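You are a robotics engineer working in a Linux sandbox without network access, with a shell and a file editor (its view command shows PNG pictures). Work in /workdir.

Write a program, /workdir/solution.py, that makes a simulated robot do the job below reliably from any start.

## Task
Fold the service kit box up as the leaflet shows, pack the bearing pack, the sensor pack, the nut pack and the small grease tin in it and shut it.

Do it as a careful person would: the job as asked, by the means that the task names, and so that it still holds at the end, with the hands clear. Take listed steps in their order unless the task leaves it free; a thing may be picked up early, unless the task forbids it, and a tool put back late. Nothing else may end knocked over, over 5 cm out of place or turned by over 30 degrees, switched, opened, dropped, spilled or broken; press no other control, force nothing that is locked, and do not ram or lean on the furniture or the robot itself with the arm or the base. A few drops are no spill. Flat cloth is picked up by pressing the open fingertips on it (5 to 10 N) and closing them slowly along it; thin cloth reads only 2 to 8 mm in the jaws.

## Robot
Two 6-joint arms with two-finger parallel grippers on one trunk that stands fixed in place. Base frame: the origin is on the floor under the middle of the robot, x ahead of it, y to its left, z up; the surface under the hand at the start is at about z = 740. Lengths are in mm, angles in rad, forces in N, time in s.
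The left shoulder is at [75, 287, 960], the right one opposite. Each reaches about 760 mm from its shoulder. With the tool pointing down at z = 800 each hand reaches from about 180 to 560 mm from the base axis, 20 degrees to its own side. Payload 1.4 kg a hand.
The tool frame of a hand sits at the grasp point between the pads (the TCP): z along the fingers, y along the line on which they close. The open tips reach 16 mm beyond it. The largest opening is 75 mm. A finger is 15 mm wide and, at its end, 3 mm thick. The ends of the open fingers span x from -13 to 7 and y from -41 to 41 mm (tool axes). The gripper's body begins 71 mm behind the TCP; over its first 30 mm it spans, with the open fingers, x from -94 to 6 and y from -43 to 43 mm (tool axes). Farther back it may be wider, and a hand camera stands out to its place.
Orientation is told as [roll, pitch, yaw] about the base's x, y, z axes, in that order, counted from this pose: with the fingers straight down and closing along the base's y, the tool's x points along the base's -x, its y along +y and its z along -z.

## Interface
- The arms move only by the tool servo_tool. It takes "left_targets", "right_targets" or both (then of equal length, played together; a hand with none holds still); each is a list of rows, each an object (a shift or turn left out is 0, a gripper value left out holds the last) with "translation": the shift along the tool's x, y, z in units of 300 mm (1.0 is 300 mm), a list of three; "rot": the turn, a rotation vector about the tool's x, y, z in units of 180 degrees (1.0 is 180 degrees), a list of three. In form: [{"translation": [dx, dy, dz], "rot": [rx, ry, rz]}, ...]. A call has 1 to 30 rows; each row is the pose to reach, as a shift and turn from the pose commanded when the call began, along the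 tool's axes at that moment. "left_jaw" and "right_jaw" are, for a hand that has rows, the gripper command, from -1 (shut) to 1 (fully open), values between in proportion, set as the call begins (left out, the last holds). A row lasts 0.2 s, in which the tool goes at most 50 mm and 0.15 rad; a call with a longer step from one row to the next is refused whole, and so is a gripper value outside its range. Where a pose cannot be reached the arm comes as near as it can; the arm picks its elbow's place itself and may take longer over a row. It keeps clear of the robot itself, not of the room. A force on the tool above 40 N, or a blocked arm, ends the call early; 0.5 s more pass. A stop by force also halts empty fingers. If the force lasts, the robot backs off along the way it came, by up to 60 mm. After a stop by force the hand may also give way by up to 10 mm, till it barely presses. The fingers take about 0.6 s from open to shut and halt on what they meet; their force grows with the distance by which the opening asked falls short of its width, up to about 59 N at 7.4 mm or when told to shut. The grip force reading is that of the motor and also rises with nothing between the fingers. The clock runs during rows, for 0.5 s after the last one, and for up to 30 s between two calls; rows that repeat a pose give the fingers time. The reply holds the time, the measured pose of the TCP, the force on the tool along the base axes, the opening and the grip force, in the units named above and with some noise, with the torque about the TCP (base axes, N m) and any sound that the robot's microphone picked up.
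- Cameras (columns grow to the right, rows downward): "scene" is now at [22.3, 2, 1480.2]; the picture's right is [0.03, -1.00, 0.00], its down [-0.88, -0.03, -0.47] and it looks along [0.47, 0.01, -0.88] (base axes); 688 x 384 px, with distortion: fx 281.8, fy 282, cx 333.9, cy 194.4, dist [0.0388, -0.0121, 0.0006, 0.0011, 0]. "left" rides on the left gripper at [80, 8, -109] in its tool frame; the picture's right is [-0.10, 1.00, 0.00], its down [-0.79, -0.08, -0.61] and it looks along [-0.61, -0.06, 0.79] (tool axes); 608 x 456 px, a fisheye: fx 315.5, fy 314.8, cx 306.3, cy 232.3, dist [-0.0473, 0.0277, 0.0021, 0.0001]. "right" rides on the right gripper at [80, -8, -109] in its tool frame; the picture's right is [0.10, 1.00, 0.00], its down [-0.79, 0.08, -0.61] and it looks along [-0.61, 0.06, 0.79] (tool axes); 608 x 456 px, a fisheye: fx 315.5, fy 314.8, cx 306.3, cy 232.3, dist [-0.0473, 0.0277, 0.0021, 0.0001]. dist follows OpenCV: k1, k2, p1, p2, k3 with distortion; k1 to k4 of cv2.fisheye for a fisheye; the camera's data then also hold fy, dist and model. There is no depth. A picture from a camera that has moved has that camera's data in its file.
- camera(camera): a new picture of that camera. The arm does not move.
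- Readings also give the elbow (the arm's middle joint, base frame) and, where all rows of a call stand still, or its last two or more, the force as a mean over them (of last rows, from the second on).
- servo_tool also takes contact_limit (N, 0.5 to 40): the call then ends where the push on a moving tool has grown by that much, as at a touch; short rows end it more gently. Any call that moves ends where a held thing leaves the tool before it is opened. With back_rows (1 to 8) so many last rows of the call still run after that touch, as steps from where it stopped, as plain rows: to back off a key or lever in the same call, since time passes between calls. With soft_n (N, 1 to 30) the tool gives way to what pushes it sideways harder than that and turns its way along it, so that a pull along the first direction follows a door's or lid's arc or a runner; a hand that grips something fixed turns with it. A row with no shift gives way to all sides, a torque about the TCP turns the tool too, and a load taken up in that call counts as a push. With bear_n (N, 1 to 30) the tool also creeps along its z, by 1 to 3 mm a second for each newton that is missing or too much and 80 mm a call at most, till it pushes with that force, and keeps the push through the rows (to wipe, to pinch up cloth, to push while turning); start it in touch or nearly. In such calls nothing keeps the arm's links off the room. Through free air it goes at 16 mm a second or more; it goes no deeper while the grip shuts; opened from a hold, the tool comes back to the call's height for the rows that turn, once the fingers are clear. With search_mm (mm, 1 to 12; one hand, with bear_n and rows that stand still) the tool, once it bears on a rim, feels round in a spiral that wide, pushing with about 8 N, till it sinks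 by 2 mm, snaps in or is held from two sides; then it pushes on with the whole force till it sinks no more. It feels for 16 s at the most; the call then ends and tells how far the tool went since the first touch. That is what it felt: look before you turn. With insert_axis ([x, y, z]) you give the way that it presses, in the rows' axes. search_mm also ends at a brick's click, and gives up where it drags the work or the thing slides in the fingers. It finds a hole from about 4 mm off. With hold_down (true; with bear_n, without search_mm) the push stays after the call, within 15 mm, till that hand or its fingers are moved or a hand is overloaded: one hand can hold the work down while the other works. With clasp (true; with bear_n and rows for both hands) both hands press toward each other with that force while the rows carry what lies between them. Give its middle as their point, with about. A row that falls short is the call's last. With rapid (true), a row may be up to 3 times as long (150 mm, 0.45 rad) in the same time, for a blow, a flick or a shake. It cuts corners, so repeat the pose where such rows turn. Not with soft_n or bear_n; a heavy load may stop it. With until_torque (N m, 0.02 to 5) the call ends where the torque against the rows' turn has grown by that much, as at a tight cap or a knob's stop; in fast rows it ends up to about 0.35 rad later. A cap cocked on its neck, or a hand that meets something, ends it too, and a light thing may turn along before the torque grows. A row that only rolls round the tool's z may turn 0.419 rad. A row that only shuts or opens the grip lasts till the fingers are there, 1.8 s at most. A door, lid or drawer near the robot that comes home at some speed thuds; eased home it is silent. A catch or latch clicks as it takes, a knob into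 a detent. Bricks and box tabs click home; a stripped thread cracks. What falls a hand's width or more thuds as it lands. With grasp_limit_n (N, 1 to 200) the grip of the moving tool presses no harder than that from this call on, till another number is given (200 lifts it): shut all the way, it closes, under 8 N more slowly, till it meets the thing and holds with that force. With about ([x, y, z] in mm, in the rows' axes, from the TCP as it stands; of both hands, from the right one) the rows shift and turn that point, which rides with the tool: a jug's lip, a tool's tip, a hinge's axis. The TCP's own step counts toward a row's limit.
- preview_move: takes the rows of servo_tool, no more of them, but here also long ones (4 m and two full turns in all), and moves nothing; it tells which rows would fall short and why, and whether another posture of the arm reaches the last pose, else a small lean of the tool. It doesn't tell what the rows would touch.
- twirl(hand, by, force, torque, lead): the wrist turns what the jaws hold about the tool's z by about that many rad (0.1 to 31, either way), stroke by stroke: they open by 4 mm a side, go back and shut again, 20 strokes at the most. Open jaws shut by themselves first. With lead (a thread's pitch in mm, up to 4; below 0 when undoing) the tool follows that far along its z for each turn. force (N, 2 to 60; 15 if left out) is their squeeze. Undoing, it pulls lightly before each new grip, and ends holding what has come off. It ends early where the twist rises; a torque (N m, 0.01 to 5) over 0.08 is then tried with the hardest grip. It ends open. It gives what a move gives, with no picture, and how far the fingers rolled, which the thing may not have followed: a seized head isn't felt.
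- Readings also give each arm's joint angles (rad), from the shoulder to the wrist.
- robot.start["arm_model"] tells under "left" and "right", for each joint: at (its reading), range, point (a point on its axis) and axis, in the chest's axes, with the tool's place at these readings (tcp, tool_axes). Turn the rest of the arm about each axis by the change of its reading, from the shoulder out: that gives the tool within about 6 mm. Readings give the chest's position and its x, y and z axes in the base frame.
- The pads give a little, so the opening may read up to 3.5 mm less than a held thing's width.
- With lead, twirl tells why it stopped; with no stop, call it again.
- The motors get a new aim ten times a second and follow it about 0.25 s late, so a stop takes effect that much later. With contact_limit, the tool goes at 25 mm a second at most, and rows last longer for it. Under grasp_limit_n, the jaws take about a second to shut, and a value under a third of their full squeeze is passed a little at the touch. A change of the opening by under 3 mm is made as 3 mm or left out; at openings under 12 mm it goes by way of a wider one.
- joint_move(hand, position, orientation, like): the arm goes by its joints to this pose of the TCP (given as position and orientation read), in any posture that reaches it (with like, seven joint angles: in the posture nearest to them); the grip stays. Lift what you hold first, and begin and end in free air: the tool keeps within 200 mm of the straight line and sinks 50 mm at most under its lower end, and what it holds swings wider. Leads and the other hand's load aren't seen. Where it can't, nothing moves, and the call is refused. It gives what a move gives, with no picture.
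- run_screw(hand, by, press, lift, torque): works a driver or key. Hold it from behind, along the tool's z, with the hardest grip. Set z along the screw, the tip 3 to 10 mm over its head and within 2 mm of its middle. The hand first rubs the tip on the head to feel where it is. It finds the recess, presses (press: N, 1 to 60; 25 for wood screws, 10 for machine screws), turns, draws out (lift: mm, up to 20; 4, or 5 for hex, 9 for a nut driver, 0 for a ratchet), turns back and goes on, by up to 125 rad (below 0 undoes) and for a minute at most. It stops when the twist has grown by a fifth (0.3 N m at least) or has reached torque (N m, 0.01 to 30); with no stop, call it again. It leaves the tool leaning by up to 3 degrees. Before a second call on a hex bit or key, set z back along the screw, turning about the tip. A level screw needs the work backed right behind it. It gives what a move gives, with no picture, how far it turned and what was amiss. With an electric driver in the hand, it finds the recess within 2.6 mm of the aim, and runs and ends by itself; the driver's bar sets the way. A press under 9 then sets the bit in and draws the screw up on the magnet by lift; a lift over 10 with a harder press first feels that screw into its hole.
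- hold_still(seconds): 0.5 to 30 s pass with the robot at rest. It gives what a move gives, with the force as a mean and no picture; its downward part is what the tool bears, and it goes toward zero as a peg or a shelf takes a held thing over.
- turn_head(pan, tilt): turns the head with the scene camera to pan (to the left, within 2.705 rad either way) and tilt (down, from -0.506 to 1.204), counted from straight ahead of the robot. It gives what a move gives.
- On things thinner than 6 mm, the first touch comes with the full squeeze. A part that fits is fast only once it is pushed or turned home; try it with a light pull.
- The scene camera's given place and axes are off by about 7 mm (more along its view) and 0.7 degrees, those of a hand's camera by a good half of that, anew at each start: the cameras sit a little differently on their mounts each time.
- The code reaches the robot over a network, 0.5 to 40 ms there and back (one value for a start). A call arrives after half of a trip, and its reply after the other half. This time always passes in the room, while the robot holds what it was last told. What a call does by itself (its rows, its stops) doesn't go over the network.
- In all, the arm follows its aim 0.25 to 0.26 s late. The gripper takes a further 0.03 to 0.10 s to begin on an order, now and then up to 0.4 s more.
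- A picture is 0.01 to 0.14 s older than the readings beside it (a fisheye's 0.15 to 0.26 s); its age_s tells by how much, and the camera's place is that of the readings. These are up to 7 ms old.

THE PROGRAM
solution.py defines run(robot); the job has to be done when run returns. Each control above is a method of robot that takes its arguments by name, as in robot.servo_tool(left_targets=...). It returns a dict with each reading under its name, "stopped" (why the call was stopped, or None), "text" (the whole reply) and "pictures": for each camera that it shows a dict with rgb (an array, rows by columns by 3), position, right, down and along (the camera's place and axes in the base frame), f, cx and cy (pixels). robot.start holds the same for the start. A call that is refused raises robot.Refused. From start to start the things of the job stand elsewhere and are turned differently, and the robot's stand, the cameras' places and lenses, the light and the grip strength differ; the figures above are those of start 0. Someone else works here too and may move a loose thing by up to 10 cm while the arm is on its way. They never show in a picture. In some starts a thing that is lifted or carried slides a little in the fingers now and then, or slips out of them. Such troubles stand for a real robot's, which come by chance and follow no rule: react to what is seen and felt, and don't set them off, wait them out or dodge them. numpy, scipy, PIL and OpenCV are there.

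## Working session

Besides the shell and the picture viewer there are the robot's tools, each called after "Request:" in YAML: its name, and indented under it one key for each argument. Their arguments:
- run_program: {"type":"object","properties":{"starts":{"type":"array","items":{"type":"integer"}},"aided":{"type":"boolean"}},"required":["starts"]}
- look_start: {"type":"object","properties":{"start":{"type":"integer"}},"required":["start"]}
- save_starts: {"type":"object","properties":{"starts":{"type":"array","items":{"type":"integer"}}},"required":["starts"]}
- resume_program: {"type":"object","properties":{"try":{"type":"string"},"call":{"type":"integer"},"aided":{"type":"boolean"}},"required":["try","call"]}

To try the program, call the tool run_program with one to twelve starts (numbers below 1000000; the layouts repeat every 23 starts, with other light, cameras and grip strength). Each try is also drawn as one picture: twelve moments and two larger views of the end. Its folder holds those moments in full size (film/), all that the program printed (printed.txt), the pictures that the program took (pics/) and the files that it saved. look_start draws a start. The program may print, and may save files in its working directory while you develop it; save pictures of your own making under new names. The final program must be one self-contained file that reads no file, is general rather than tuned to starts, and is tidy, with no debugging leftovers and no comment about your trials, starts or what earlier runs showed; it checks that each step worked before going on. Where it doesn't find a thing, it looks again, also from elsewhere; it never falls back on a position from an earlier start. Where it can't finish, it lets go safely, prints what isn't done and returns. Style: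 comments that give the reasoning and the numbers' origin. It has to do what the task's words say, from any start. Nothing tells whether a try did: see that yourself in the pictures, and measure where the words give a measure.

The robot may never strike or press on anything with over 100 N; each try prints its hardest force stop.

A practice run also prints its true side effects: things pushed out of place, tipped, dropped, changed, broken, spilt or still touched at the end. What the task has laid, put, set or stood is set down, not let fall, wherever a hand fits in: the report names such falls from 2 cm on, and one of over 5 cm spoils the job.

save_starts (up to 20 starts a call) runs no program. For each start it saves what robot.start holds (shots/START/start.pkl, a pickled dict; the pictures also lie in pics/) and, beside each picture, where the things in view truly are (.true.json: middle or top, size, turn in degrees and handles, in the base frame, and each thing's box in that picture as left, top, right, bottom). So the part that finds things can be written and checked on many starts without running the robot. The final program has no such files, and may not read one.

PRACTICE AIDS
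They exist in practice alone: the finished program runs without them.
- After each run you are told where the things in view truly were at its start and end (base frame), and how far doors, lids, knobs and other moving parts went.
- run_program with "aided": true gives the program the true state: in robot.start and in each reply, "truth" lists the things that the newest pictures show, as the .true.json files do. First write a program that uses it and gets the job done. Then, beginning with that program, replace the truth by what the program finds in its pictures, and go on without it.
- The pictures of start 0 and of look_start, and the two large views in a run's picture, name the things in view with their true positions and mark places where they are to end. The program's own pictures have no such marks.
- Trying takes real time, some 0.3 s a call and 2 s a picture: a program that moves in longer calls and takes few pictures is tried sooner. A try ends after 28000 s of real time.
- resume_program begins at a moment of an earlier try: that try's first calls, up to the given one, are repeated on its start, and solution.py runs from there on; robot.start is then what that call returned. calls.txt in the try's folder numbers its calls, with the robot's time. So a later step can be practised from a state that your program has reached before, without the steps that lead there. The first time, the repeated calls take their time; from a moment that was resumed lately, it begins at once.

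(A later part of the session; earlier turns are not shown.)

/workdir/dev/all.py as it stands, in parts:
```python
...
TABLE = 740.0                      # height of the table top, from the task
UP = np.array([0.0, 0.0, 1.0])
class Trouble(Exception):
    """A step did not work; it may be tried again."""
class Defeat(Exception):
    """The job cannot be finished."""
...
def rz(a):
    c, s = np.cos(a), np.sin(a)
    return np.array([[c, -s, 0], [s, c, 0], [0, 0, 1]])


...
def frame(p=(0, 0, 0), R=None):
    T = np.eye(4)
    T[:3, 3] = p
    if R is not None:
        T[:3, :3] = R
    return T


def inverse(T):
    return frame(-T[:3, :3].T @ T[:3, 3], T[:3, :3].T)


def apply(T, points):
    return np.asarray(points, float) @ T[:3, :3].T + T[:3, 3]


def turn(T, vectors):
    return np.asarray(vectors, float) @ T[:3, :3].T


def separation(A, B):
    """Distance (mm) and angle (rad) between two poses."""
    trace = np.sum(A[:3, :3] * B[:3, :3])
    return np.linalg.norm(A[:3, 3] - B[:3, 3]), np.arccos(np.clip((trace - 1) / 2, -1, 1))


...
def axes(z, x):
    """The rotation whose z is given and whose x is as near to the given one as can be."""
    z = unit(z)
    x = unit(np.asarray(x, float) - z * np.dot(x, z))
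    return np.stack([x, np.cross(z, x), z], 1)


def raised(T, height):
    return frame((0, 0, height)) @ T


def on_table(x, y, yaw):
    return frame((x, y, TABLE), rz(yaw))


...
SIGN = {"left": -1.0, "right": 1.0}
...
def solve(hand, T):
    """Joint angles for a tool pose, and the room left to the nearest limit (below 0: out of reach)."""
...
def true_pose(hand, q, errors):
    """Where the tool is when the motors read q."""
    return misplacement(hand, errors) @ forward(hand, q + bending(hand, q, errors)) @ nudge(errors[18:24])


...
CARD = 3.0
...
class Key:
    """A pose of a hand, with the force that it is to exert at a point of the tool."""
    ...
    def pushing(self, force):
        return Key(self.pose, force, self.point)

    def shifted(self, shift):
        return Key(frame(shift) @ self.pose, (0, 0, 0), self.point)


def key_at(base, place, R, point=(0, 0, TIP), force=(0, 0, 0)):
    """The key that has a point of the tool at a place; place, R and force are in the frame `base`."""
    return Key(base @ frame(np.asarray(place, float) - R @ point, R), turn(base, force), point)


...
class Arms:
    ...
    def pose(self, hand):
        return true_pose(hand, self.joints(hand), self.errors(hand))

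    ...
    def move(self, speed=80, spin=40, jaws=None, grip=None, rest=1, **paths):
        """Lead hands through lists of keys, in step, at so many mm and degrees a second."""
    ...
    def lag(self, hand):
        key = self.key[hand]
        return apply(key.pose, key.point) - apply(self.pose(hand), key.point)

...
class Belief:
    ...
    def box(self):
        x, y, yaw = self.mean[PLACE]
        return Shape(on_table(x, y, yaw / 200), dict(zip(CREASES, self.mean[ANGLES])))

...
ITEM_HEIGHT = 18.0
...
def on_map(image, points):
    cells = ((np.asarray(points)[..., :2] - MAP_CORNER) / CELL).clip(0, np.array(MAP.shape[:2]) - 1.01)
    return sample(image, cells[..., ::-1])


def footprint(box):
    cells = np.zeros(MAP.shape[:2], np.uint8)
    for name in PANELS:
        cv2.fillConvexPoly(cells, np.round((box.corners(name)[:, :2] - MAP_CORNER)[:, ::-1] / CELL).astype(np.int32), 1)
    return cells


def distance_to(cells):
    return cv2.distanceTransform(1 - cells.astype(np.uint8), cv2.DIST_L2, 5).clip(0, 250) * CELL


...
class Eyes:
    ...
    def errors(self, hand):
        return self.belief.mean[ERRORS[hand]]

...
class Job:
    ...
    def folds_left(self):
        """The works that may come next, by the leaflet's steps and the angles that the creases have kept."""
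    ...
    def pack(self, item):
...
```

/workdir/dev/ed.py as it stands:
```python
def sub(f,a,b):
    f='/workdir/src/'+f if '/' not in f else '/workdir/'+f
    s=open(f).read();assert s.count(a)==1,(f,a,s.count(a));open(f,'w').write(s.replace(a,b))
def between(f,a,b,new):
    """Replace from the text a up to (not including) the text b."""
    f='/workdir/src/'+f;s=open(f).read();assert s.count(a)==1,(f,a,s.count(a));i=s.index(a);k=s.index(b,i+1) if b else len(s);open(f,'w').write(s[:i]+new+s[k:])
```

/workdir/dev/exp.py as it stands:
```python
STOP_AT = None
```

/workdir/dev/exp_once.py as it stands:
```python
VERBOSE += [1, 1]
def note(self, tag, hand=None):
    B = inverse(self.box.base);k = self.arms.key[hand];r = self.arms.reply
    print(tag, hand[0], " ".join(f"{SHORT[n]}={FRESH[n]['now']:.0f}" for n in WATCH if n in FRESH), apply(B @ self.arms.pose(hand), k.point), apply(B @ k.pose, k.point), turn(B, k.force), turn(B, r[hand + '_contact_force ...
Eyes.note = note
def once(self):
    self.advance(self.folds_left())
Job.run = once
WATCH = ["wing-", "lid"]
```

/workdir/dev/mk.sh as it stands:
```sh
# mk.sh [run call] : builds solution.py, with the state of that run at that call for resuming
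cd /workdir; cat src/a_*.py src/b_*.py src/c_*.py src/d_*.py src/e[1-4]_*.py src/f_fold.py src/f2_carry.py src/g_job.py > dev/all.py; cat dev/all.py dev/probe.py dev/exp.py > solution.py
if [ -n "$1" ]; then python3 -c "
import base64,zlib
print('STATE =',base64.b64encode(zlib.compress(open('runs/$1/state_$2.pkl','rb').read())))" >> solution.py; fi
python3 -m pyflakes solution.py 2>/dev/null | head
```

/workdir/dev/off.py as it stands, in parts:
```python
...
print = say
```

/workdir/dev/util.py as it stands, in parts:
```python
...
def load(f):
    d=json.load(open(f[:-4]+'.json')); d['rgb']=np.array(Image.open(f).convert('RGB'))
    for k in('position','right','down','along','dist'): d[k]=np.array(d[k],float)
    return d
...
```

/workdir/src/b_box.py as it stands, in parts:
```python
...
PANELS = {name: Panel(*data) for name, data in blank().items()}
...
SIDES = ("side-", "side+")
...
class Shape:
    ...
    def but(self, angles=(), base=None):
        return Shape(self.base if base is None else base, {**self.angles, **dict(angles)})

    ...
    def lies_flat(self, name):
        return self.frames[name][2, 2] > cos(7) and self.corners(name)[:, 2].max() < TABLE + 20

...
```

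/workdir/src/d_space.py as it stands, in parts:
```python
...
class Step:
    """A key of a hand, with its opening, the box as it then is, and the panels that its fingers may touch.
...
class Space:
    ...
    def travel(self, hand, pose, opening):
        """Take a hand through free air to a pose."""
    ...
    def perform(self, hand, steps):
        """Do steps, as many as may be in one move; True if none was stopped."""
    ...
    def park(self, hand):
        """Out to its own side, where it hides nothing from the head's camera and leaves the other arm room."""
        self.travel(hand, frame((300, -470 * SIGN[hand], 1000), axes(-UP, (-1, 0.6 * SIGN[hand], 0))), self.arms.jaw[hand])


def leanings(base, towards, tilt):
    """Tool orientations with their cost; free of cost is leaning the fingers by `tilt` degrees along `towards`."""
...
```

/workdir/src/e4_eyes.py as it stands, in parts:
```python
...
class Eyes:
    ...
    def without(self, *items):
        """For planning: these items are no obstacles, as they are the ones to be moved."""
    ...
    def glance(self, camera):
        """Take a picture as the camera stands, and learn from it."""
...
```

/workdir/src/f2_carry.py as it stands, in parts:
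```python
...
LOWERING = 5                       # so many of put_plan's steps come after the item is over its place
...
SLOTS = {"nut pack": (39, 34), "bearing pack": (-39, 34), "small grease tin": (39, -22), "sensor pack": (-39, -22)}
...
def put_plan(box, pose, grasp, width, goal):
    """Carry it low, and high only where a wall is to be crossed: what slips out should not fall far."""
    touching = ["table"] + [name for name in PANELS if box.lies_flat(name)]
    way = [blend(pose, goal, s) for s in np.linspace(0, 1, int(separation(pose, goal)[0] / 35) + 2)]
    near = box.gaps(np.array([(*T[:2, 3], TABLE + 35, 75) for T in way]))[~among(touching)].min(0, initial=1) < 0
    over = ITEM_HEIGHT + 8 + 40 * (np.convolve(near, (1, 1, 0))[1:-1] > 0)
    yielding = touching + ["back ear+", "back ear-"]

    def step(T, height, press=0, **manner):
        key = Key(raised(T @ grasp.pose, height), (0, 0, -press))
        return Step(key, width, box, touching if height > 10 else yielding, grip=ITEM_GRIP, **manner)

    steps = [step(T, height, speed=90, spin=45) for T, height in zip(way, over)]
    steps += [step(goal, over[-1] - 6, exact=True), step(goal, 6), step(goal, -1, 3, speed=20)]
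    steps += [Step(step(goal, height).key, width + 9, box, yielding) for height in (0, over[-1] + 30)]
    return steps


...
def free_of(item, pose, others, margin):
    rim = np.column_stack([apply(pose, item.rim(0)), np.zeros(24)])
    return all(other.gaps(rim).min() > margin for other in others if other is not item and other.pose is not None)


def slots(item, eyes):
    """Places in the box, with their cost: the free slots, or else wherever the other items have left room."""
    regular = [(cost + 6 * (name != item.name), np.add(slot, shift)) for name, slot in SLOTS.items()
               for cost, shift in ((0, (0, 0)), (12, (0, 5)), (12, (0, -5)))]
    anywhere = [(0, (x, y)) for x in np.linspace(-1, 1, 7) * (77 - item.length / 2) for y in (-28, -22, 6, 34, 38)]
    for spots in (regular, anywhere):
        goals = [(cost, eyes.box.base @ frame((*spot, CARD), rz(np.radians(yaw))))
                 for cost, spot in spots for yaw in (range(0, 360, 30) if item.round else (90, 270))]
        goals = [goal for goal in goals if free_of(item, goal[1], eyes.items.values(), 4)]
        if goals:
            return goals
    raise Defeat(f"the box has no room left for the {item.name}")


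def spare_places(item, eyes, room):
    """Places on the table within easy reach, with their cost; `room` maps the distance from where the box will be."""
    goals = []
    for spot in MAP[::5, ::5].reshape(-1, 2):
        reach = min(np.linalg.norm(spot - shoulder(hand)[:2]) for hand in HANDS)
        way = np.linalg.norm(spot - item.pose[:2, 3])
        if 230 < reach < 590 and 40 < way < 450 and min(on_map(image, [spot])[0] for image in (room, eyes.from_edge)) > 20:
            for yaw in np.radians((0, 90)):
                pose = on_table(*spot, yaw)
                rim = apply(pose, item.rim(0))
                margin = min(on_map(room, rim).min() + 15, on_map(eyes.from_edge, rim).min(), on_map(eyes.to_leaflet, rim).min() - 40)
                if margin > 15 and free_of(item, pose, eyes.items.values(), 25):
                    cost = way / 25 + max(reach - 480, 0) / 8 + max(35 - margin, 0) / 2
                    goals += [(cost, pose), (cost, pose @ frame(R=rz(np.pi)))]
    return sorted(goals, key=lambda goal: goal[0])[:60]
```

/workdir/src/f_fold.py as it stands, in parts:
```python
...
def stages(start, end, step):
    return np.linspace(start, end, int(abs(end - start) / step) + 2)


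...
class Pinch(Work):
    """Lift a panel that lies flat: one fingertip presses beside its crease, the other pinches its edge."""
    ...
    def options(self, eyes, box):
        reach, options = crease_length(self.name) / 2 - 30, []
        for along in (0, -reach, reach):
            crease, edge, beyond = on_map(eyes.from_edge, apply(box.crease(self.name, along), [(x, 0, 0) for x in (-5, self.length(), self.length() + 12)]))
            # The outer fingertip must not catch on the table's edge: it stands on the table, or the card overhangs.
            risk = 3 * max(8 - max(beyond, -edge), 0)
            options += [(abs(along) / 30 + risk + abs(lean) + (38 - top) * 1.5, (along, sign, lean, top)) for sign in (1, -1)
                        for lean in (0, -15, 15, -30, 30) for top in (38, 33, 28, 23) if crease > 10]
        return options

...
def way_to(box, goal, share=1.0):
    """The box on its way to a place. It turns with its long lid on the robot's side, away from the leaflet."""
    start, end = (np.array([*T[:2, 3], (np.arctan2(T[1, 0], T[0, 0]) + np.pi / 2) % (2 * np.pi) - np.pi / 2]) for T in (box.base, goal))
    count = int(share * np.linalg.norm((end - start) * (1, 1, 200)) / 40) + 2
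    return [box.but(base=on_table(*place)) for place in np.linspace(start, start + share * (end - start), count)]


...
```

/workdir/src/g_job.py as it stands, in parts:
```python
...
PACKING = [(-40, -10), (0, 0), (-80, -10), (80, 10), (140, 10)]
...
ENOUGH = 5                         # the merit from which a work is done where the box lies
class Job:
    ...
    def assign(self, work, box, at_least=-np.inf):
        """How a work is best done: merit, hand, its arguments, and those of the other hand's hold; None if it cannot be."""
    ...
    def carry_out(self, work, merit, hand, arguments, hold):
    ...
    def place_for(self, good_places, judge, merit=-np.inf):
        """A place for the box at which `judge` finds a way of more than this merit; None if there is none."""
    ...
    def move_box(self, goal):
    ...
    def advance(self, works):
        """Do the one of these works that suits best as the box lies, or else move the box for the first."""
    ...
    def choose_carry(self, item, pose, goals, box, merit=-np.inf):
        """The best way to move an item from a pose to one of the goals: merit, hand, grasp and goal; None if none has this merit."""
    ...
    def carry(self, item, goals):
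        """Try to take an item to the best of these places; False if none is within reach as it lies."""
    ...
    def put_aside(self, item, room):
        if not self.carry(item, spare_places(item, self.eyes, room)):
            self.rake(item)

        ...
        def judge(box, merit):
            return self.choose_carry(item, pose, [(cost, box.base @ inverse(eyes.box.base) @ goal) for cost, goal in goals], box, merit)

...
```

View /workdir/pics/m.png

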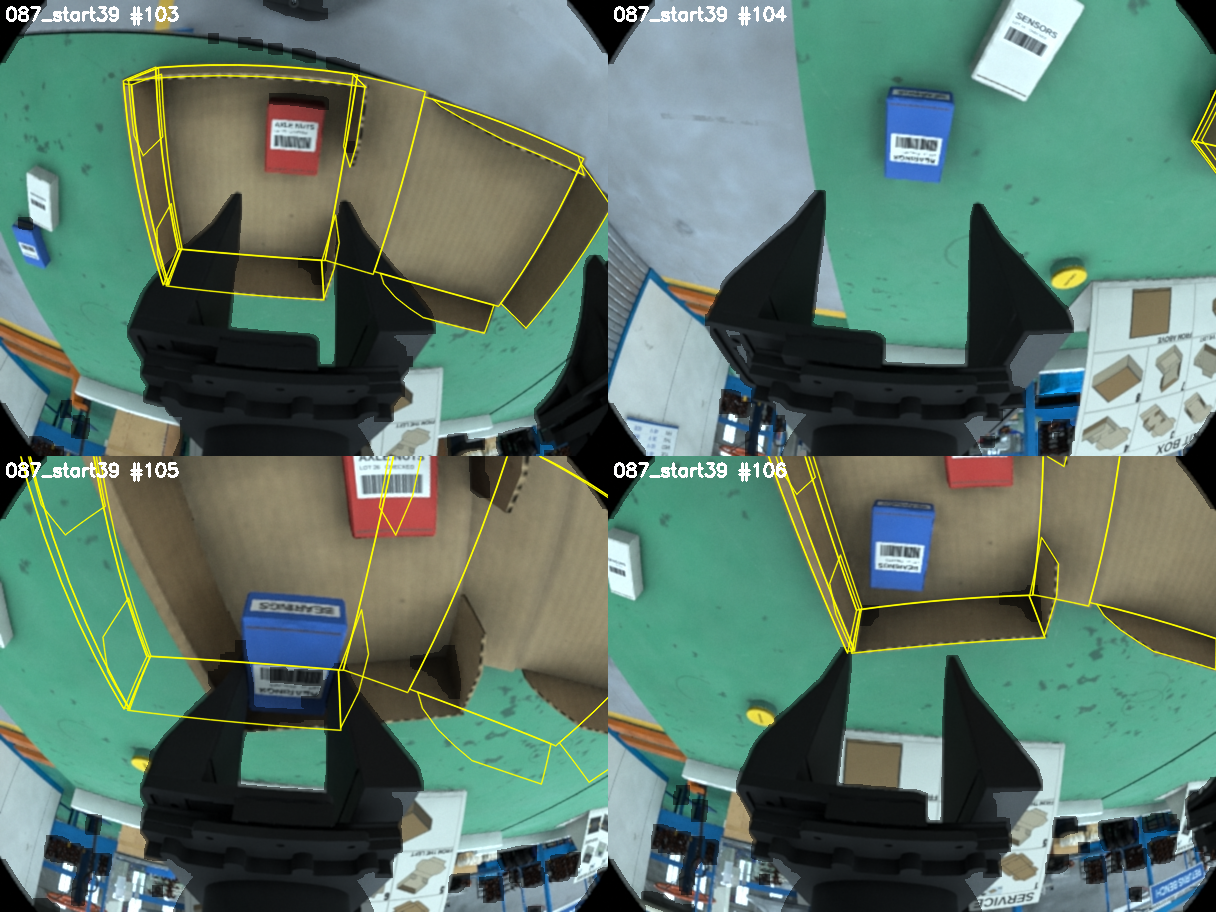

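```bash
cd /workdir/dev && cat > _e.py <<'E'
from ed import *
sub('d_space.py','''        self.travel(hand, frame((300, -470 * SIGN[hand], 1000), axes(-UP, (-1, 0.6 * SIGN[hand], 0))), self.arms.jaw[hand])''',
'''        self.travel(hand, true_pose(hand, np.array([-0.6, 0.3, 1.45, 1.35, 1.55, 0]), self.eyes.errors(hand)), self.arms.jaw[hand])''')
sub('f2_carry.py','''    over = ITEM_HEIGHT + 8 + 40 * (np.convolve(near, (1, 1, 0))[1:-1] > 0)''',
'''    # 26 mm above the walls allow for the arm's sag and for an item that has tilted in the fingers.
    over = np.where(np.convolve(near, (1, 1, 0))[1:-1] > 0, 80, ITEM_HEIGHT + 8)''')
sub('f2_carry.py','''    steps += [step(goal, over[-1] - 6, exact=True), step(goal, 6), step(goal, -1, 3, speed=20)]
    steps += [Step(step(goal, height).key, width + 9, box, yielding) for height in (0, over[-1] + 30)]''',
'''    steps += [step(goal, 0.8 * over[-1], exact=True), step(goal, 6), step(goal, -1, 3, speed=20)]
    steps += [Step(step(goal, height).key, width + 9, box, yielding) for height in (0, 0.8 * over[-1] + 35)]''')
between('f2_carry.py','def slots(item, eyes):','def spare_places','''def slots(item, eyes):
    """Places in the box, with their cost: the slots, wherever else the other items have left room, and on top of a pack."""
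    spots = [(cost + 6 * (name != item.name), np.add(slot, shift)) for name, slot in SLOTS.items()
             for cost, shift in ((0, (0, 0)), (12, (0, 5)), (12, (0, -5)))]
    if any(other.packed and not any(np.linalg.norm(apply(eyes.box.base, (*slot, CARD)) - other.pose[:3, 3]) < 9 for slot in SLOTS.values())
           for other in eyes.items.values()):
        spots += [(30, (x, y)) for x in np.linspace(-1, 1, 5) * (77 - item.length / 2) for y in (-28, -12, 6, 22, 38)]
    goals = [(cost, eyes.box.base @ frame((*spot, CARD), rz(np.radians(yaw))))
             for cost, spot in spots for yaw in (range(0, 360, 30) if item.round else (90, 270))]
    goals = [goal for goal in goals if free_of(item, goal[1], eyes.items.values(), 4)]
    return goals


''')
E
echo; sed -n '1,40p' ed.py
```

```text
def sub(f,a,b):
    f='/workdir/src/'+f if '/' not in f else '/workdir/'+f
    s=open(f).read();assert s.count(a)==1,(f,a,s.count(a));open(f,'w').write(s.replace(a,b))
def between(f,a,b,new):
    """Replace from the text a up to (not including) the text b."""
    f='/workdir/src/'+f;s=open(f).read();assert s.count(a)==1,(f,a,s.count(a));i=s.index(a);k=s.index(b,i+1) if b else len(s);open(f,'w').write(s[:i]+new+s[k:])
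```

```bash
cd /workdir/dev && python3 - <<'E'
s=open('_e.py').read()
s=s[:s.index("between('f2_carry.py','def slots")]
s+='''
between('f2_carry.py','def slots(item, eyes):','def spare_places',\'\'\'def slots(item, eyes, cramped):
    """Places in the box, with their cost: the free slots; if need be, wherever else there is room, or on top of a pack."""
    def free(spots):
        goals = [(cost, eyes.box.base @ frame((*spot, CARD), rz(np.radians(yaw))))
                 for cost, spot in spots for yaw in (range(0, 360, 30) if item.round else (90, 270))]
        return [goal for goal in goals if free_of(item, goal[1], eyes.items.values(), 4)]

    goals = free((cost + 6 * (name != item.name), np.add(slot, shift)) for name, slot in SLOTS.items()
                 for cost, shift in ((0, (0, 0)), (12, (0, 5)), (12, (0, -5))))
    if cramped or not goals:
        goals += free((25, (x, y)) for x in np.linspace(-1, 1, 5) * (77 - item.length / 2) for y in (-28, -12, 6, 22, 38))
        goals += [(50, raised(other.pose, ITEM_HEIGHT + 2) @ frame(R=rz(yaw))) for other in eyes.items.values()
                  for yaw in (0, np.pi) if other.packed and not other.round]
    return goals


\'\'\')
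between('g_job.py','        goals = slots(item, eyes)','        def judge',\'\'\'        goals = slots(item, eyes, self.attempts[item.name] >= 2)
        if self.carry(item, goals):
            return

\'\'\')
between('g_job.py','        place = self.place_for(PACKING','    def is_shut',\'\'\'        self.attempts[item.name] += near
        place = self.place_for(PACKING, judge) if near and self.attempts[item.name] < 5 else None
        if place is None:
            return self.put_aside(item, distance_to(footprint(eyes.box)) - 40)
        self.move_box(place)

\'\'\')
between('g_job.py','            if goal[2, 3] > TABLE:','            if not space.perform(hand, put_plan(eyes.box, item.pose, *grasp, goal)[-LOWERING:])',\'\'\'            if goal[2, 3] > TABLE and space.finds_box(hand, planned_for):
                goal = eyes.box.base @ inverse(planned_for) @ goal
            elif goal[2, 3] > TABLE:
                # The box has been moved meanwhile: the item goes back, at its present height, to where it lay.
                arms.move(**{hand: Key(raised(item.pose @ grasp[0].pose, OVER_WALLS))})
                goal = item.pose
\'\'\')
sub('f2_carry.py',\'\'\'    # 26 mm above the walls allow for the arm's sag and for an item that has tilted in the fingers.
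    over = np.where(np.convolve(near, (1, 1, 0))[1:-1] > 0, 80, ITEM_HEIGHT + 8)\'\'\',\'\'\'    over = np.where(np.convolve(near, (1, 1, 0))[1:-1] > 0, OVER_WALLS, ITEM_HEIGHT + 8)\'\'\')
sub('f2_carry.py','ITEM_GRIP = 12 ',\'\'\'OVER_WALLS = 80                    # 26 mm more than their height, for the arm's sag and an item that tilts in the fingers
ITEM_GRIP = 12 \'\'\')
between('d_space.py','    def confirm(self','    def withdraw',\'\'\'    def finds_box(self, hand, base):
        """Look with a hand's camera; True if the box is still about there."""
        self.eyes.glance(hand)
        if self.eyes.lost:
            # Seen from close by, one panel that is off its angle can spoil the whole fit.
            self.eyes.glance("scene")
        shift, angle = separation(base, self.eyes.box.base)
        return not self.eyes.lost and shift < 15 and angle < 0.1

    def confirm(self, hand, base):
        if not self.finds_box(hand, base):
            raise Trouble("the box is not where it was")

\'\'\')
sub('f_fold.py','class Shut(Work):',\'\'\'class Slide(Drag):
    """Shut fingertips that trail on the table push the flat blank, by its rim, one stroke toward a place."""
    STROKE = 35
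    # Spots on the rim: panel, place in the flat blank, and the way into the card.
    RIM = [(name, (s * x, y, 0), (-s, 0, 0)) for end, s in (("+", 1), ("-", -1))
           for name, x, y in (("side" + end, 143, -40), ("side" + end, 143, 50), ("wing" + end, 130, 215), ("inner", 88, -160))]
    RIM += [("inner", (0, -183, 0), (0, 1, 0)), ("flap", (-50, 313, 0), (0, -1, 0)), ("flap", (50, 313, 0), (0, -1, 0))]

    def pushed(self, box, spot, way):
        """The blank after a stroke: it slides and turns as if all its friction acted 140 mm from its middle."""
        lever = np.cross(UP, spot - MIDDLE) / 140
        shift = np.linalg.solve(np.eye(3) + np.outer(lever, lever), self.STROKE * way)
        return box.but(base=box.base @ frame(MIDDLE + shift, rz(lever @ shift / 140)) @ frame(-MIDDLE))

    def options(self, eyes, box):
        options = []
        for name, spot, way in self.RIM:
            spot, way = np.array(spot, float), np.array(way, float)
            shapes = box, self.pushed(box, spot, way)
            before, after = (np.linalg.norm(np.multiply(separation(shape.base, self.goal), (1, 140))) for shape in shapes)
            if (after < before - 8 and box.lies_flat(name) and eyes.spares_leaflet(shapes)
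                    and on_map(eyes.from_edge, apply(box.base, [spot - 16 * way, spot + self.STROKE * way])).min() > 12):
                options += [(self.STROKE + after - before + cost, (spot, way, R)) for cost, R in leanings(np.eye(4), -way, 15)
                            if R[:, 2] @ way < 0.01 and R[2, 2] < -0.8]
        return options

    def plan(self, box, spot, way, R):
        later, touching = self.pushed(box, spot, way), ["table"] + [name for name in PANELS if box.lies_flat(name)]

        def step(far, height, force=(0, 0, 0), **manner):
            return Step(key_at(box.base, spot + far * way + height * UP, R, force=force), 0, later if far > 0 else box, touching, **manner)

        # The fingertips are 4 mm from their middle to their flank; the table's friction is 0.6 of what presses on it.
        steps = [step(-16, 50), step(-16, 12, exact=True), step(-16, 0, -4 * UP, speed=15)]
        steps += [step(far, 0, 4 * (0.6 * way - UP), speed=15) for far in (-10, self.STROKE - 4)]
        return steps + [step(self.STROKE - 10, 0), step(self.STROKE - 10, 50)]


class Shut(Work):\'\'\')
sub('b_box.py','CARD = 3.0\\n','CARD = 3.0\\nMIDDLE = np.array([0, 51.0, 0])    # of the blank\\'s area\\n')
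sub('e4_eyes.py',\'\'\'        # The blank's area has its middle 51 mm from the floor's.
\'\'\','')
sub('e4_eyes.py','middle - rz(yaw)[:2, 1] * 51','middle - (rz(yaw) @ MIDDLE)[:2]')
sub('e4_eyes.py','    def picture(self, camera):',\'\'\'    def spares_leaflet(self, way):
        """Whether the box keeps off the leaflet on this way, or at least comes no nearer than it is."""
        gaps = [self.to_leaflet[footprint(box) > 0].min() for box in way]
        return min(gaps) >= min(gaps[0] - 4, 5)

    def picture(self, camera):\'\'\')
between('g_job.py','                    gaps = [on_map(eyes.to_leaflet','                    if choice:',\'\'\'                    with eyes.without(*eyes.items.values()):
                        choice = eyes.spares_leaflet(way_to(eyes.box, goal)) and judge(eyes.box.but(base=goal), merit)
\'\'\')
between('g_job.py','    def advance(self, works):','    def folds_left',\'\'\'    def advance(self, works):
        """Do the one of these works that suits best as the box lies, or else move the box for the first."""
        box, placing = self.eyes.box, f"placing for the {works[0]}"
        choices = [(self.assign(work, box), work) for work in works]
        choice, work = max(choices, key=lambda entry: entry[0][0] if entry[0] else -np.inf)
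        merit = choice[0] if choice else -np.inf
        if max(box.angles[side] for side in SIDES) < 55:
            # As yet there is no wall to drag it by. Its near side is best reached 30 mm inside the table's edge.
            if merit < 4 * self.attempts[str(work)] and self.attempts[placing] < 8:
                slide = Slide(on_table(self.eyes.inside_edge(410, 160, 175), 160, 0 if box.base[0, 0] > 0 else np.pi))
                stroke = self.assign(slide, box)
                if stroke is not None:
                    self.attempts[placing] += 1
                    return self.carry_out(slide, *stroke)
        elif merit < ENOUGH and self.attempts[placing] < 4:
            place = self.place_for(works[0].places, partial(self.assign, works[0]), merit + ENOUGH)
            if place is not None:
                self.attempts[placing] += 1
                return self.move_box(place)
        if choice is None:
            raise Defeat(f"the arms have no way to do the {works[0]}")
        self.carry_out(work, *choice)

\'\'\')
sub('g_job.py','x = next(x for x in range(nearest, 600, 5) if on_map(eyes.from_edge, [(x, y)])[0] > 100 or x > 590)','x = eyes.inside_edge(nearest, y, 100)')
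sub('e4_eyes.py','    def spares_leaflet',\'\'\'    def inside_edge(self, nearest, y, margin):
        """The least x from `nearest` on that is this far inside the table's edge."""
        return next(x for x in range(nearest, 600, 5) if on_map(self.from_edge, [(x, y)])[0] > margin or x > 590)

    def spares_leaflet\'\'\')
'''
open('_e.py','w').write(s)
E
python3 _e.py && cd .. && sh dev/mk.sh && cat > dev/_t.py <<'E'
from why import *
j=load('087_start36',15)
box=j.eyes.box
for k in range(4):
    print(box.base[:2,3],np.degrees(np.arctan2(box.base[1,0],box.base[0,0])))
    print([(str(w),(j.assign(w,box) or [None])[0]) for w in (Pinch('side-'),Pinch('side+'))])
    t=time.time()
    s=Slide(on_table(j.eyes.inside_edge(410, 160, 175), 160, 0)); c=j.assign(s,box); print(s.goal[:2,3],c and (c[0],c[1],c[2][0],c[2][1],c[2][2][:,2]),time.time()-t)
    if not c: break
    box=s.pushed(box,*c[2][:2])
j=load('087_start39',883)
it=j.eyes.items['sensor pack']
for cr in (0,1):
    g=slots(it,j.eyes,cr); c=j.choose_carry(it,it.pose,g,j.eyes.box); print(len(g),c and (c[0],c[1],(inverse(j.eyes.box.base)@c[3])[:3,3]))
E
cd dev; export OMP_NUM_THREADS=1 OPENBLAS_NUM_THREADS=1; python3 _t.py
```

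```text
[500.5 166.3] 5.983021480493725
[('pinch of the side-', np.float64(-20.21647010493973)), ('pinch of the side+', None)]
[525. 160.] None 0.005032777786254883
2 None
8 (np.float64(-24.0), 'right', array([-36.6, -10.5,  23. ]))
```

```bash
cd /workdir/dev && cat > _e.py <<'E'
from ed import *
sub('f_fold.py','''("wing" + end, 130, 215), ("inner", 88, -160))]''','''("wing" + end, 130, 215), ("inner", 88, -160), ("flap", 76, 292))]''')
sub('f_fold.py','''            before, after = (np.linalg.norm(np.multiply(separation(shape.base, self.goal), (1, 140))) for shape in shapes)
            if (after < before - 8 and''','''            # Up to 0.35 rad, its turn matters little.
            before, after = (shift + 200 * max(angle - 0.35, 0) for shift, angle in (separation(shape.base, self.goal) for shape in shapes))
            if (after < before - 6 and''')
E
python3 _e.py && cd .. && sh dev/mk.sh; cd dev; export OMP_NUM_THREADS=1 OPENBLAS_NUM_THREADS=1; python3 _t.py
```

```text
[500.5 166.3] 5.983021480493725
[('pinch of the side-', np.float64(-20.21647010493973)), ('pinch of the side+', None)]
[525. 160.] (np.float64(17.03821231344892), 'left', array([-76., 292.,   0.]), array([1., 0., 0.]), array([-0.3,  0. , -1. ])) 0.09514808654785156
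[506.8 159.5] 0.19213635171064528
[('pinch of the side-', np.float64(-0.7365612438192102)), ('pinch of the side+', None)]
[525. 160.] (np.float64(14.394855163983792), 'left', array([ -88., -160.,    0.]), array([1., 0., 0.]), array([-0.1, -0.2, -1. ])) 0.04446721076965332
[525.3 168.9] 6.079972317815326
[('pinch of the side-', np.float64(7.081559622651287)), ('pinch of the side+', None)]
[525. 160.] None 0.004324913024902344
2 None
8 (np.float64(-24.0), 'right', array([-36.6, -10.5,  23. ]))
```

```bash
cd /workdir && cp dev/exp_once.py dev/exp.py && cat >> dev/exp.py <<'E'
WATCH=["side-"]
def once(self):
    for i in range(3): self.advance(self.folds_left())
Job.run = once
E
sh dev/mk.sh 087_start36 15
```

```text
(no output)
```

Request:
resume_program:
  try: "087_start36"
  call: 15
  aided: true

```text
start 36: the program ran to its end; ended at 31 s after 0 calls; force stops 0; side effects: none; picture: runs/090_start36/film.png
truly, at the start (base frame, mm): service kit box middle [494.0, 169.0, 741.0], turned 6.0 degrees; bearing pack middle [600.0, -197.0, 749.0], turned 53.0 degrees; service kit box inside top [494.0, 170.0, 743.0], turned 6.0 degrees; sensor pack middle [499.0, -220.0, 749.0], turned -80.0 degrees; nut pack middle [595.0, -112.0, 749.0], turned 157.0 degrees; small grease tin middle [395.0, -93.0, 749.0], turned 143.0 degrees; service kit box left front ear middle [388.0, 54.0, 741.0], turned to -0.0 degrees (shut 90.0, open 0.0); service kit box left side middle [377.0, 156.0, 741.0], turned to 0.0 degrees (shut 90.0, open 0.0); service kit box left back ear middle [367.0, 257.0, 741.0], turned to 0.0 degrees (shut 90.0, open 0.0); service kit box inner wall middle [511.0, 10.0, 741.0], turned to -0.0 degrees (shut 90.0, open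 0.0); service kit box wall top middle [508.0, 38.0, 741.0], turned to -0.0 degrees (shut 90.0, open 0.0); service kit box front wall middle [505.0, 67.0, 741.0], turned to -0.0 degrees (shut 90.0, open 0.0); service kit box back wall middle [483.0, 270.0, 741.0], turned to -0.0 degrees (shut 90.0, open 0.0); service kit box left lid wing middle [366.0, 358.0, 741.0], turned to 0.0 degrees (shut 90.0, open 0.0); service kit box right front ear middle [621.0, 79.0, 741.0], turned to -0.0 degrees (shut 90.0, open 0.0); service kit box lid middle [472.0, 367.0, 741.0], turned to 0.0 degrees (shut 90.0, open 0.0)
truly, at the end (base frame, mm): service kit box middle [494.0, 169.0, 741.0], turned 6.0 degrees; bearing pack middle [600.0, -197.0, 749.0], turned 53.0 degrees; service kit box inside top [494.0, 170.0, 743.0], turned 6.0 degrees; sensor pack middle [499.0, -220.0, 749.0], turned -80.0 degrees; nut pack middle [595.0, -112.0, 749.0], turned 157.0 degrees; small grease tin middle [395.0, -93.0, 749.0], turned 143.0 degrees; service kit box left lid wing middle [366.0, 358.0, 741.0], turned to 0.0 degrees (shut 90.0, open 0.0); service kit box lid flap middle [462.0, 459.0, 741.0], turned to 0.0 degrees (shut 90.0, open 0.0); service kit box lid middle [472.0, 367.0, 741.0], turned to 0.0 degrees (shut 90.0, open 0.0); service kit box left back ear middle [367.0, 257.0, 741.0], turned to 0.0 degrees (shut 90.0, open 0.0); service kit box back wall middle [483.0, 270.0, 741.0], turned to -0.0 degrees (shut 90.0, open 0.0); service kit box right lid wing middle [578.0, 381.0, 741.0], turned to 0.0 degrees (shut 90.0, open 0.0); service kit box left side middle [377.0, 156.0, 741.0], turned to 0.0 degrees (shut 90.0, open 0.0); service kit box right back ear middle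 [599.0, 282.0, 741.0], turned to 0.0 degrees (shut 90.0, open 0.0)
truly, parts that move: service kit box left front ear turns from 90 (shut) to 0 (open) degrees: -0 at the start, -0 to -0 on the way, -0 at the end; service kit box left side turns from 90 (shut) to 0 (open) degrees: 0 at the start, 0 to 0 on the way, 0 at the end; service kit box left back ear turns from 90 (shut) to 0 (open) degrees: 0 at the start, 0 to 0 on the way, 0 at the end; service kit box inner wall turns from 90 (shut) to 0 (open) degrees: -0 at the start, -0 to -0 on the way, -0 at the end; service kit box wall top turns from 90 (shut) to 0 (open) degrees: -0 at the start, -0 to -0 on the way, -0 at the end; service kit box front wall turns from 90 (shut) to 0 (open) degrees: -0 at the start, -0 to -0 on the way, -0 at the end; service kit box back wall turns from 90 (shut) to 0 (open) degrees: -0 at the start, -0 to -0 on the way, -0 at the end; service kit box left lid wing turns from 90 (shut) to 0 (open) degrees: 0 at the start, 0 to 0 on the way, 0 at the end
FAILED IndexError('too many indices for array: array is 1-dimensional, but 2 were indexed') t recent call last):
  File "solution.py", line 2620, in run
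    job.run(); say("DONE")
    ~~~~~~~^^
  File "solution.py", line 2636, in once
    for i in range(3): self.advance(self.folds_left())
                       ~~~~~~~~~~~~^^^^^^^^^^^^^^^^^^^
  File "solution.py", line 2609, in method
    return plain(self, *a)
  File "solution.py", line 2312, in advance
    return self.carry_out(slide, *stroke)
           ~~~~~~~~~~~~~~^^^^^^^^^^^^^^^^
  File "solution.py", line 2235, in carry_out
    print(f"== {work}: {hand} {merit:.0f}", [(a if isinstance(a, str) else round(a)) if np.isscalar(a) else a[:, 2].round(1).tolist() for a in arguments], hold and hold[0], f"call {self.robot.n}")  # DEV
                                                                                                            ~^^^^^^
IndexError: too many indices for array: array is 1-dimensional, but 2 were indexed

end call 15 31s real 2s cpu 2s
```

```bash
cd /workdir && cat runs/090_start36/log.txt | cut -c1-150 | head -60
```

```text
-- advance call 15 31s real 0s box [500.5 166.3   6. ]
```

```bash
cd /workdir && sed -i 's/else a\[:, 2\].round(1).tolist() for a in arguments/else (a[:, 2] if a.ndim > 1 else a).round(1).tolist() for a in arguments/' src/g_job.py && sh dev/mk.sh 087_start36 15
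```

```text
(no output)
```

Request:
resume_program:
  try: "087_start36"
  call: 15
  aided: true

```text
start 36: the program ran to its end; ended at 117 s after 54 calls; force stops 0; side effects: none; picture: runs/091_start36/film.png
truly, at the start (base frame, mm): service kit box middle [494.0, 169.0, 741.0], turned 6.0 degrees; bearing pack middle [600.0, -197.0, 749.0], turned 53.0 degrees; service kit box inside top [494.0, 170.0, 743.0], turned 6.0 degrees; sensor pack middle [499.0, -220.0, 749.0], turned -80.0 degrees; nut pack middle [595.0, -112.0, 749.0], turned 157.0 degrees; small grease tin middle [395.0, -93.0, 749.0], turned 143.0 degrees; service kit box left front ear middle [388.0, 54.0, 741.0], turned to -0.0 degrees (shut 90.0, open 0.0); service kit box left side middle [377.0, 156.0, 741.0], turned to 0.0 degrees (shut 90.0, open 0.0); service kit box left back ear middle [367.0, 257.0, 741.0], turned to 0.0 degrees (shut 90.0, open 0.0); service kit box inner wall middle [511.0, 10.0, 741.0], turned to -0.0 degrees (shut 90.0, open 0.0); service kit box wall top middle [508.0, 38.0, 741.0], turned to -0.0 degrees (shut 90.0, open 0.0); service kit box front wall middle [505.0, 67.0, 741.0], turned to -0.0 degrees (shut 90.0, open 0.0); service kit box back wall middle [483.0, 270.0, 741.0], turned to -0.0 degrees (shut 90.0, open 0.0); service kit box left lid wing middle [366.0, 358.0, 741.0], turned to 0.0 degrees (shut 90.0, open 0.0); service kit box right front ear middle [621.0, 79.0, 741.0], turned to -0.0 degrees (shut 90.0, open 0.0); service kit box lid middle [472.0, 367.0, 741.0], turned to 0.0 degrees (shut 90.0, open 0.0)
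truly, at the end (base frame, mm): service kit box middle [504.0, 166.0, 742.0], turned 4.0 degrees; bearing pack middle [600.0, -197.0, 749.0], turned 53.0 degrees; service kit box inside top [504.0, 167.0, 743.0], turned 4.0 degrees; sensor pack middle [499.0, -220.0, 749.0], turned -80.0 degrees; nut pack middle [595.0, -112.0, 749.0], turned 157.0 degrees; small grease tin middle [395.0, -93.0, 749.0], turned 143.0 degrees; service kit box inner wall middle [515.0, 7.0, 742.0], turned to 0.0 degrees (shut 90.0, open 0.0); service kit box left front ear middle [394.0, 56.0, 742.0], turned to 0.0 degrees (shut 90.0, open 0.0); service kit box wall top middle [513.0, 35.0, 741.0], turned to 0.0 degrees (shut 90.0, open 0.0); service kit box front wall middle [511.0, 64.0, 742.0], turned to -0.0 degrees (shut 90.0, open 0.0); service kit box left side middle [387.0, 158.0, 742.0], turned to 0.0 degrees (shut 90.0, open 0.0); service kit box right front ear middle [628.0, 71.0, 742.0], turned to 0.0 degrees (shut 90.0, open 0.0); service kit box right side middle [621.0, 174.0, 742.0], turned to 0.0 degrees (shut 90.0, open 0.0); service kit box left back ear middle [380.0, 259.0, 742.0], turned to 0.0 degrees (shut 90.0, open 0.0); service kit box lid middle [491.0, 365.0, 741.0], turned to 0.0 degrees (shut 90.0, open 0.0)
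truly, parts that move: service kit box left front ear turns from 90 (shut) to 0 (open) degrees: -0 at the start, -0 to -0 on the way, 0 at the end; service kit box left side turns from 90 (shut) to 0 (open) degrees: 0 at the start, 0 to 0 on the way, 0 at the end; service kit box left back ear turns from 90 (shut) to 0 (open) degrees: 0 at the start, 0 to 0 on the way, 0 at the end; service kit box inner wall turns from 90 (shut) to 0 (open) degrees: -0 at the start, -0 to -0 on the way, 0 at the end; service kit box wall top turns from 90 (shut) to 0 (open) degrees: -0 at the start, -0 to -0 on the way, 0 at the end; service kit box front wall turns from 90 (shut) to 0 (open) degrees: -0 at the start, -0 to -0 on the way, -0 at the end; service kit box back wall turns from 90 (shut) to 0 (open) degrees: -0 at the start, -0 to -0 on the way, 0 at the end; service kit box left lid wing turns from 90 (shut) to 0 (open) degrees: 0 at the start, 0 to 0 on the way, 0 at the end
DONE
end call 69 117s real 72s cpu 6s
```

```bash
cd /workdir && cat runs/091_start36/log.txt | cut -c1-130 | head -60
```

```text
-- advance call 15 31s real 0s box [500.5 166.3   6. ]
== slide of the box: left 17 [[-76.0, 292.0, 0.0], [1.0, 0.0, 0.0], [-0.3, 0.0, -1.0]] None call 15
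step 0 l s-=0 [-93.1 292.2  49.7] [-92. 292.  50.] [0. 0. 0.] [ 0.3 -0.7 -0.3] 0.0
exact l s-=0 [-92.5 292.6  49.7] [-92. 292.  50.] [0. 0. 0.] [0.8 0.4 0.1] 0.0
step 1 l s-=0 [-94.6 292.8  10.4] [-92. 292.  12.] [0. 0. 0.] [ 0.4 -0.2  0. ] 0.0
exact l s-=0 [-91.7 292.5  11.7] [-92. 292.  12.] [0. 0. 0.] [-0.8  0.5  0.5] 0.0
step 2 l s-=0 [-92.4 291.7   0.7] [-92. 292.  -0.] [ 0.  0. -4.] [-0.9 -0.7  3.8] 0.0
step 3 l s-=0 [-89.  290.2   0.5] [-86. 292.  -0.] [ 2.4  0.  -4. ] [-2.9 -0.1  3.5] 0.0
step 4 l s-=0 [-56.4 289.2   0.6] [-45. 292.  -0.] [ 2.4  0.  -4. ] [-5.   0.8  4.8] 0.0
step 5 l s-=0 [-58.8 292.1   2.1] [-51. 292.  -0.] [0. 0. 0.] [-0.3 -0.4  1.5] 0.0
step 6 l s-=0 [-49.8 292.8  50.9] [-51. 292.  50.] [0. 0. 0.] [-0.3 -0.6 -0.2] 0.0
-- advance call 28 52s real 17s box [506.2 163.    2.5]
== pinch of the side-: left -4 [0, -1, 0, 23] None call 28
step 0 l s-=0 [-85.4  -1.3  44.2] [-86.5  -0.   41.5] [0. 0. 0.] [-1.2  0.9  0.1] 64.9
exact l s-=0 [-87.4   0.1  40.9] [-86.5  -0.   41.5] [0. 0. 0.] [-1.5  0.4 -0.1] 64.9
step 1 l s-=0 [-88.7   1.   16.5] [-86.5  -0.   18.5] [0. 0. 0.] [-0.4  0.1  0.5] 64.9
exact l s-=0 [-86.7   0.5  17.1] [-86.5  -0.   18.5] [0. 0. 0.] [-0.4 -1.  -0.4] 64.9
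step 2 l s-=0 [-87.9   1.    7.2] [-86.5  -0.    8.5] [0. 0. 0.] [-0.3  0.3  0.4] 64.9
step 3 l s-=0 [-88.9   1.1   3.9] [-86.5  -0.    1.5] [ 0.  0. -1.] [-1.5  0.3  5.1] 64.9
step 4 l s-=0 [-90.9   1.6   1.6] [-86.5  -0.    1.5] [  0.   0. -14.] [-0.5 -1.2 17.2] 64.9
excess 0
step 5 l s-=0 [-96.3   3.8  -3.6] [-86.5  -0.    1.5] [  0.    0.  -25.8] [-0.4  0.2 25.8] 65.1
step 6 l s-=0 [-88.5   1.9   1. ] [-86.5  -0.    1.5] [  8.1   0.  -25.8] [-7.8  0.5 26.7] 64.5
step 7 l s-=0 [-92.3   2.    0.8] [-86.5  -0.    1.5] [  8.1   0.  -25.8] [-12.   -1.4  26.7] 60.9
step 8 l s-=0 [-73.2   0.6   0.5] [-86.5  -0.    1.5] [  8.1   0.  -25.8] [-6.5  1.7 24. ] 23.1
step 9 l s-=0 [-61.3  -0.1  -3. ] [-86.5   0.    1.5] [  8.1   0.  -25.8] [-5.8  1.3 21.3] 0.7
step 10 l s-=0 [-62.   -0.7  -7.2] [-86.5  -0.    1.5] [  4.8   0.  -25.8] [-2.8  0.7 21.5] 0.4
held l s-=0 [-62.   -0.7  -7.2] [-86.5  -0.    1.5] [  4.8   0.  -25.8] [-1.5 -0.  22.6] 0.4
step 11 l s-=0 [-96.5   0.8   7.3] [-86.5  -0.    1.5] [ 0.   0.  -9.8] [-0.8 -0.5 12.5] 74.6
step 12 l s-=0 [-97.2   1.8   9.3] [-86.5  -0.    1.5] [0. 0. 0.] [-0.6 -1.1  4. ] 74.8
step 13 l s-=0 [-64.7  -1.1  49.8] [-67.   -0.   47.5] [0. 0. 0.] [-1.4 -0.  -0.3] 75.0
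  #4 l 95s 28/29 d[ 0.1 -0.4  0.7] e[7 -2 1] s-=2?(0)
  #5 s 95s 99/99 e[7 -3 0] s-=2(0)
-- advance call 53 95s real 57s box [505.7 161.5   2.2]
== slide of the box: left 13 [[-88.0, -160.0, 0.0], [1.0, 0.0, 0.0], [-0.1, -0.2, -1.0]] None call 53
step 0 l s-=0 [-105.5 -159.    49.7] [-104. -160.   50.] [0. 0. 0.] [ 0.7 -0.7  0.9] 0.0
exact l s-=0 [-104.3 -160.4   50.6] [-104. -160.   50.] [0. 0. 0.] [ 0.2 -0.2 -0.2] 0.0
step 1 l s-=0 [-106.6 -160.6   11.2] [-104. -160.   12.] [0. 0. 0.] [0.1 0.1 1.1] 0.0
exact l s-=0 [-104.  -160.    11.4] [-104. -160.   12.] [0. 0. 0.] [0.2 0.7 0.7] 0.0
step 2 l s-=0 [-106.6 -157.6    3. ] [-104. -160.   -0.] [ 0.  0. -4.] [-1.5 -0.3  7.5] 0.0
step 3 l s-=0 [-104.2 -156.8    3.2] [ -98. -160.   -0.] [ 2.4 -0.  -4. ] [-2.5 -0.7  6.7] 0.0
step 4 l s-=0 [ -94.9 -156.3    3. ] [ -57. -160.   -0.] [ 2.4 -0.  -4. ] [-7.4  1.1  8. ] 0.0
step 5 l s-=0 [ -95.2 -157.1    4.1] [ -63. -160.   -0.] [0. 0. 0.] [-2.8 -1.2  4.9] 0.0
step 6 l s-=0 [ -64.6 -163.8   51.2] [ -63. -160.   50.] [0. 0. 0.] [-1.4  0.8 -0.1] 0.0
```

```bash
cd /workdir/dev && cat > _e.py <<'E'
from ed import *
sub('f_fold.py','risk = 3 * max(8 - max(beyond, -edge), 0)','risk = 6 * max(12 - max(beyond, -edge), 0)')
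between('f_fold.py','''        # The fingertips are 4 mm from their middle''','class Shut','''        # The fingertips' flank is 4 mm from their middle. Their rubber drags with as much as presses on it.
        steps = [step(-16, 50), step(-16, 12, exact=True), step(-16, 0, -4 * UP, speed=15)]
        steps += [step(far, 0, 1.5 * (way - UP), speed=15, steer=turn(box.base, way)) for far in stages(-8, self.STROKE - 4, 15)]
        return steps + [step(self.STROKE - 14, 0), step(self.STROKE - 14, 50)]

    def act(self, space, hand, steps):
        if not space.perform(hand, steps[:3]):
            return False
        # The touch tells the table's height, so that the fingertips can go on lightly.
        rise = -space.arms.lag(hand)[2]
        for step in steps[3:]:
            step.key = step.key.shifted(rise * UP).pushing(step.key.force)
        return space.perform(hand, steps[3:])


''')
sub('g_job.py','''Its near side is best reached 30 mm inside the table's edge.''','''Its near side is best reached well inside the table's edge.''')
sub('g_job.py','inside_edge(410, 160, 175)','inside_edge(420, 160, 205)')
E
python3 _e.py; cd ..; sed -i 's/range(3): self.adv/range(4): self.adv/' dev/exp.py; sh dev/mk.sh 087_start36 15
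```

```text
(no output)
```

Request:
resume_program:
  try: "087_start36"
  call: 15
  aided: true

```text
start 36: the program ran to its end; ended at 153 s after 76 calls; force stops 0; side effects: none; picture: runs/092_start36/film.png
truly, at the start (base frame, mm): service kit box middle [494.0, 169.0, 741.0], turned 6.0 degrees; bearing pack middle [600.0, -197.0, 749.0], turned 53.0 degrees; service kit box inside top [494.0, 170.0, 743.0], turned 6.0 degrees; sensor pack middle [499.0, -220.0, 749.0], turned -80.0 degrees; nut pack middle [595.0, -112.0, 749.0], turned 157.0 degrees; small grease tin middle [395.0, -93.0, 749.0], turned 143.0 degrees; service kit box left front ear middle [388.0, 54.0, 741.0], turned to -0.0 degrees (shut 90.0, open 0.0); service kit box left side middle [377.0, 156.0, 741.0], turned to 0.0 degrees (shut 90.0, open 0.0); service kit box left back ear middle [367.0, 257.0, 741.0], turned to 0.0 degrees (shut 90.0, open 0.0); service kit box inner wall middle [511.0, 10.0, 741.0], turned to -0.0 degrees (shut 90.0, open 0.0); service kit box wall top middle [508.0, 38.0, 741.0], turned to -0.0 degrees (shut 90.0, open 0.0); service kit box front wall middle [505.0, 67.0, 741.0], turned to -0.0 degrees (shut 90.0, open 0.0); service kit box back wall middle [483.0, 270.0, 741.0], turned to -0.0 degrees (shut 90.0, open 0.0); service kit box left lid wing middle [366.0, 358.0, 741.0], turned to 0.0 degrees (shut 90.0, open 0.0); service kit box right front ear middle [621.0, 79.0, 741.0], turned to -0.0 degrees (shut 90.0, open 0.0); service kit box lid middle [472.0, 367.0, 741.0], turned to 0.0 degrees (shut 90.0, open 0.0)
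truly, at the end (base frame, mm): service kit box middle [505.0, 164.0, 742.0], turned 1.0 degrees; bearing pack middle [600.0, -197.0, 749.0], turned 53.0 degrees; service kit box inside top [505.0, 166.0, 743.0], turned 1.0 degrees; sensor pack middle [499.0, -220.0, 749.0], turned -80.0 degrees; nut pack middle [595.0, -112.0, 749.0], turned 157.0 degrees; small grease tin middle [395.0, -93.0, 749.0], turned 143.0 degrees; service kit box left side middle [388.0, 162.0, 746.0], turned to 10.9 degrees (shut 90.0, open 0.0); service kit box left back ear middle [387.0, 264.0, 746.0], turned to 0.0 degrees (shut 90.0, open 0.0); service kit box left front ear middle [391.0, 60.0, 746.0], turned to 0.0 degrees (shut 90.0, open 0.0); service kit box front wall middle [507.0, 62.0, 742.0], turned to 0.0 degrees (shut 90.0, open 0.0); service kit box back wall middle [503.0, 267.0, 742.0], turned to 0.0 degrees (shut 90.0, open 0.0); service kit box wall top middle [508.0, 33.0, 742.0], turned to -0.0 degrees (shut 90.0, open 0.0); service kit box inner wall middle [508.0, 5.0, 742.0], turned to 0.0 degrees (shut 90.0, open 0.0); service kit box right side middle [622.0, 167.0, 742.0], turned to 0.0 degrees (shut 90.0, open 0.0); service kit box left lid wing middle [395.0, 365.0, 742.0], turned to 0.0 degrees (shut 90.0, open 0.0); service kit box lid middle [501.0, 364.0, 742.0], turned to -0.0 degrees (shut 90.0, open 0.0)
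truly, parts that move: service kit box left front ear turns from 90 (shut) to 0 (open) degrees: -0 at the start, -0 to -0 on the way, 0 at the end; service kit box left side turns from 90 (shut) to 0 (open) degrees: 0 at the start, 0 to 27.2 on the way, 10.9 at the end; service kit box left back ear turns from 90 (shut) to 0 (open) degrees: 0 at the start, 0 to 0 on the way, 0 at the end; service kit box inner wall turns from 90 (shut) to 0 (open) degrees: -0 at the start, -0 to -0 on the way, 0 at the end; service kit box wall top turns from 90 (shut) to 0 (open) degrees: -0 at the start, -0 to -0 on the way, -0 at the end; service kit box front wall turns from 90 (shut) to 0 (open) degrees: -0 at the start, -0 to -0 on the way, 0 at the end; service kit box back wall turns from 90 (shut) to 0 (open) degrees: -0 at the start, -0 to -0 on the way, 0 at the end; service kit box left lid wing turns from 90 (shut) to 0 (open) degrees: 0 at the start, 0 to 0 on the way, 0 at the end
DONE
end call 91 153s real 106s cpu 8s
```

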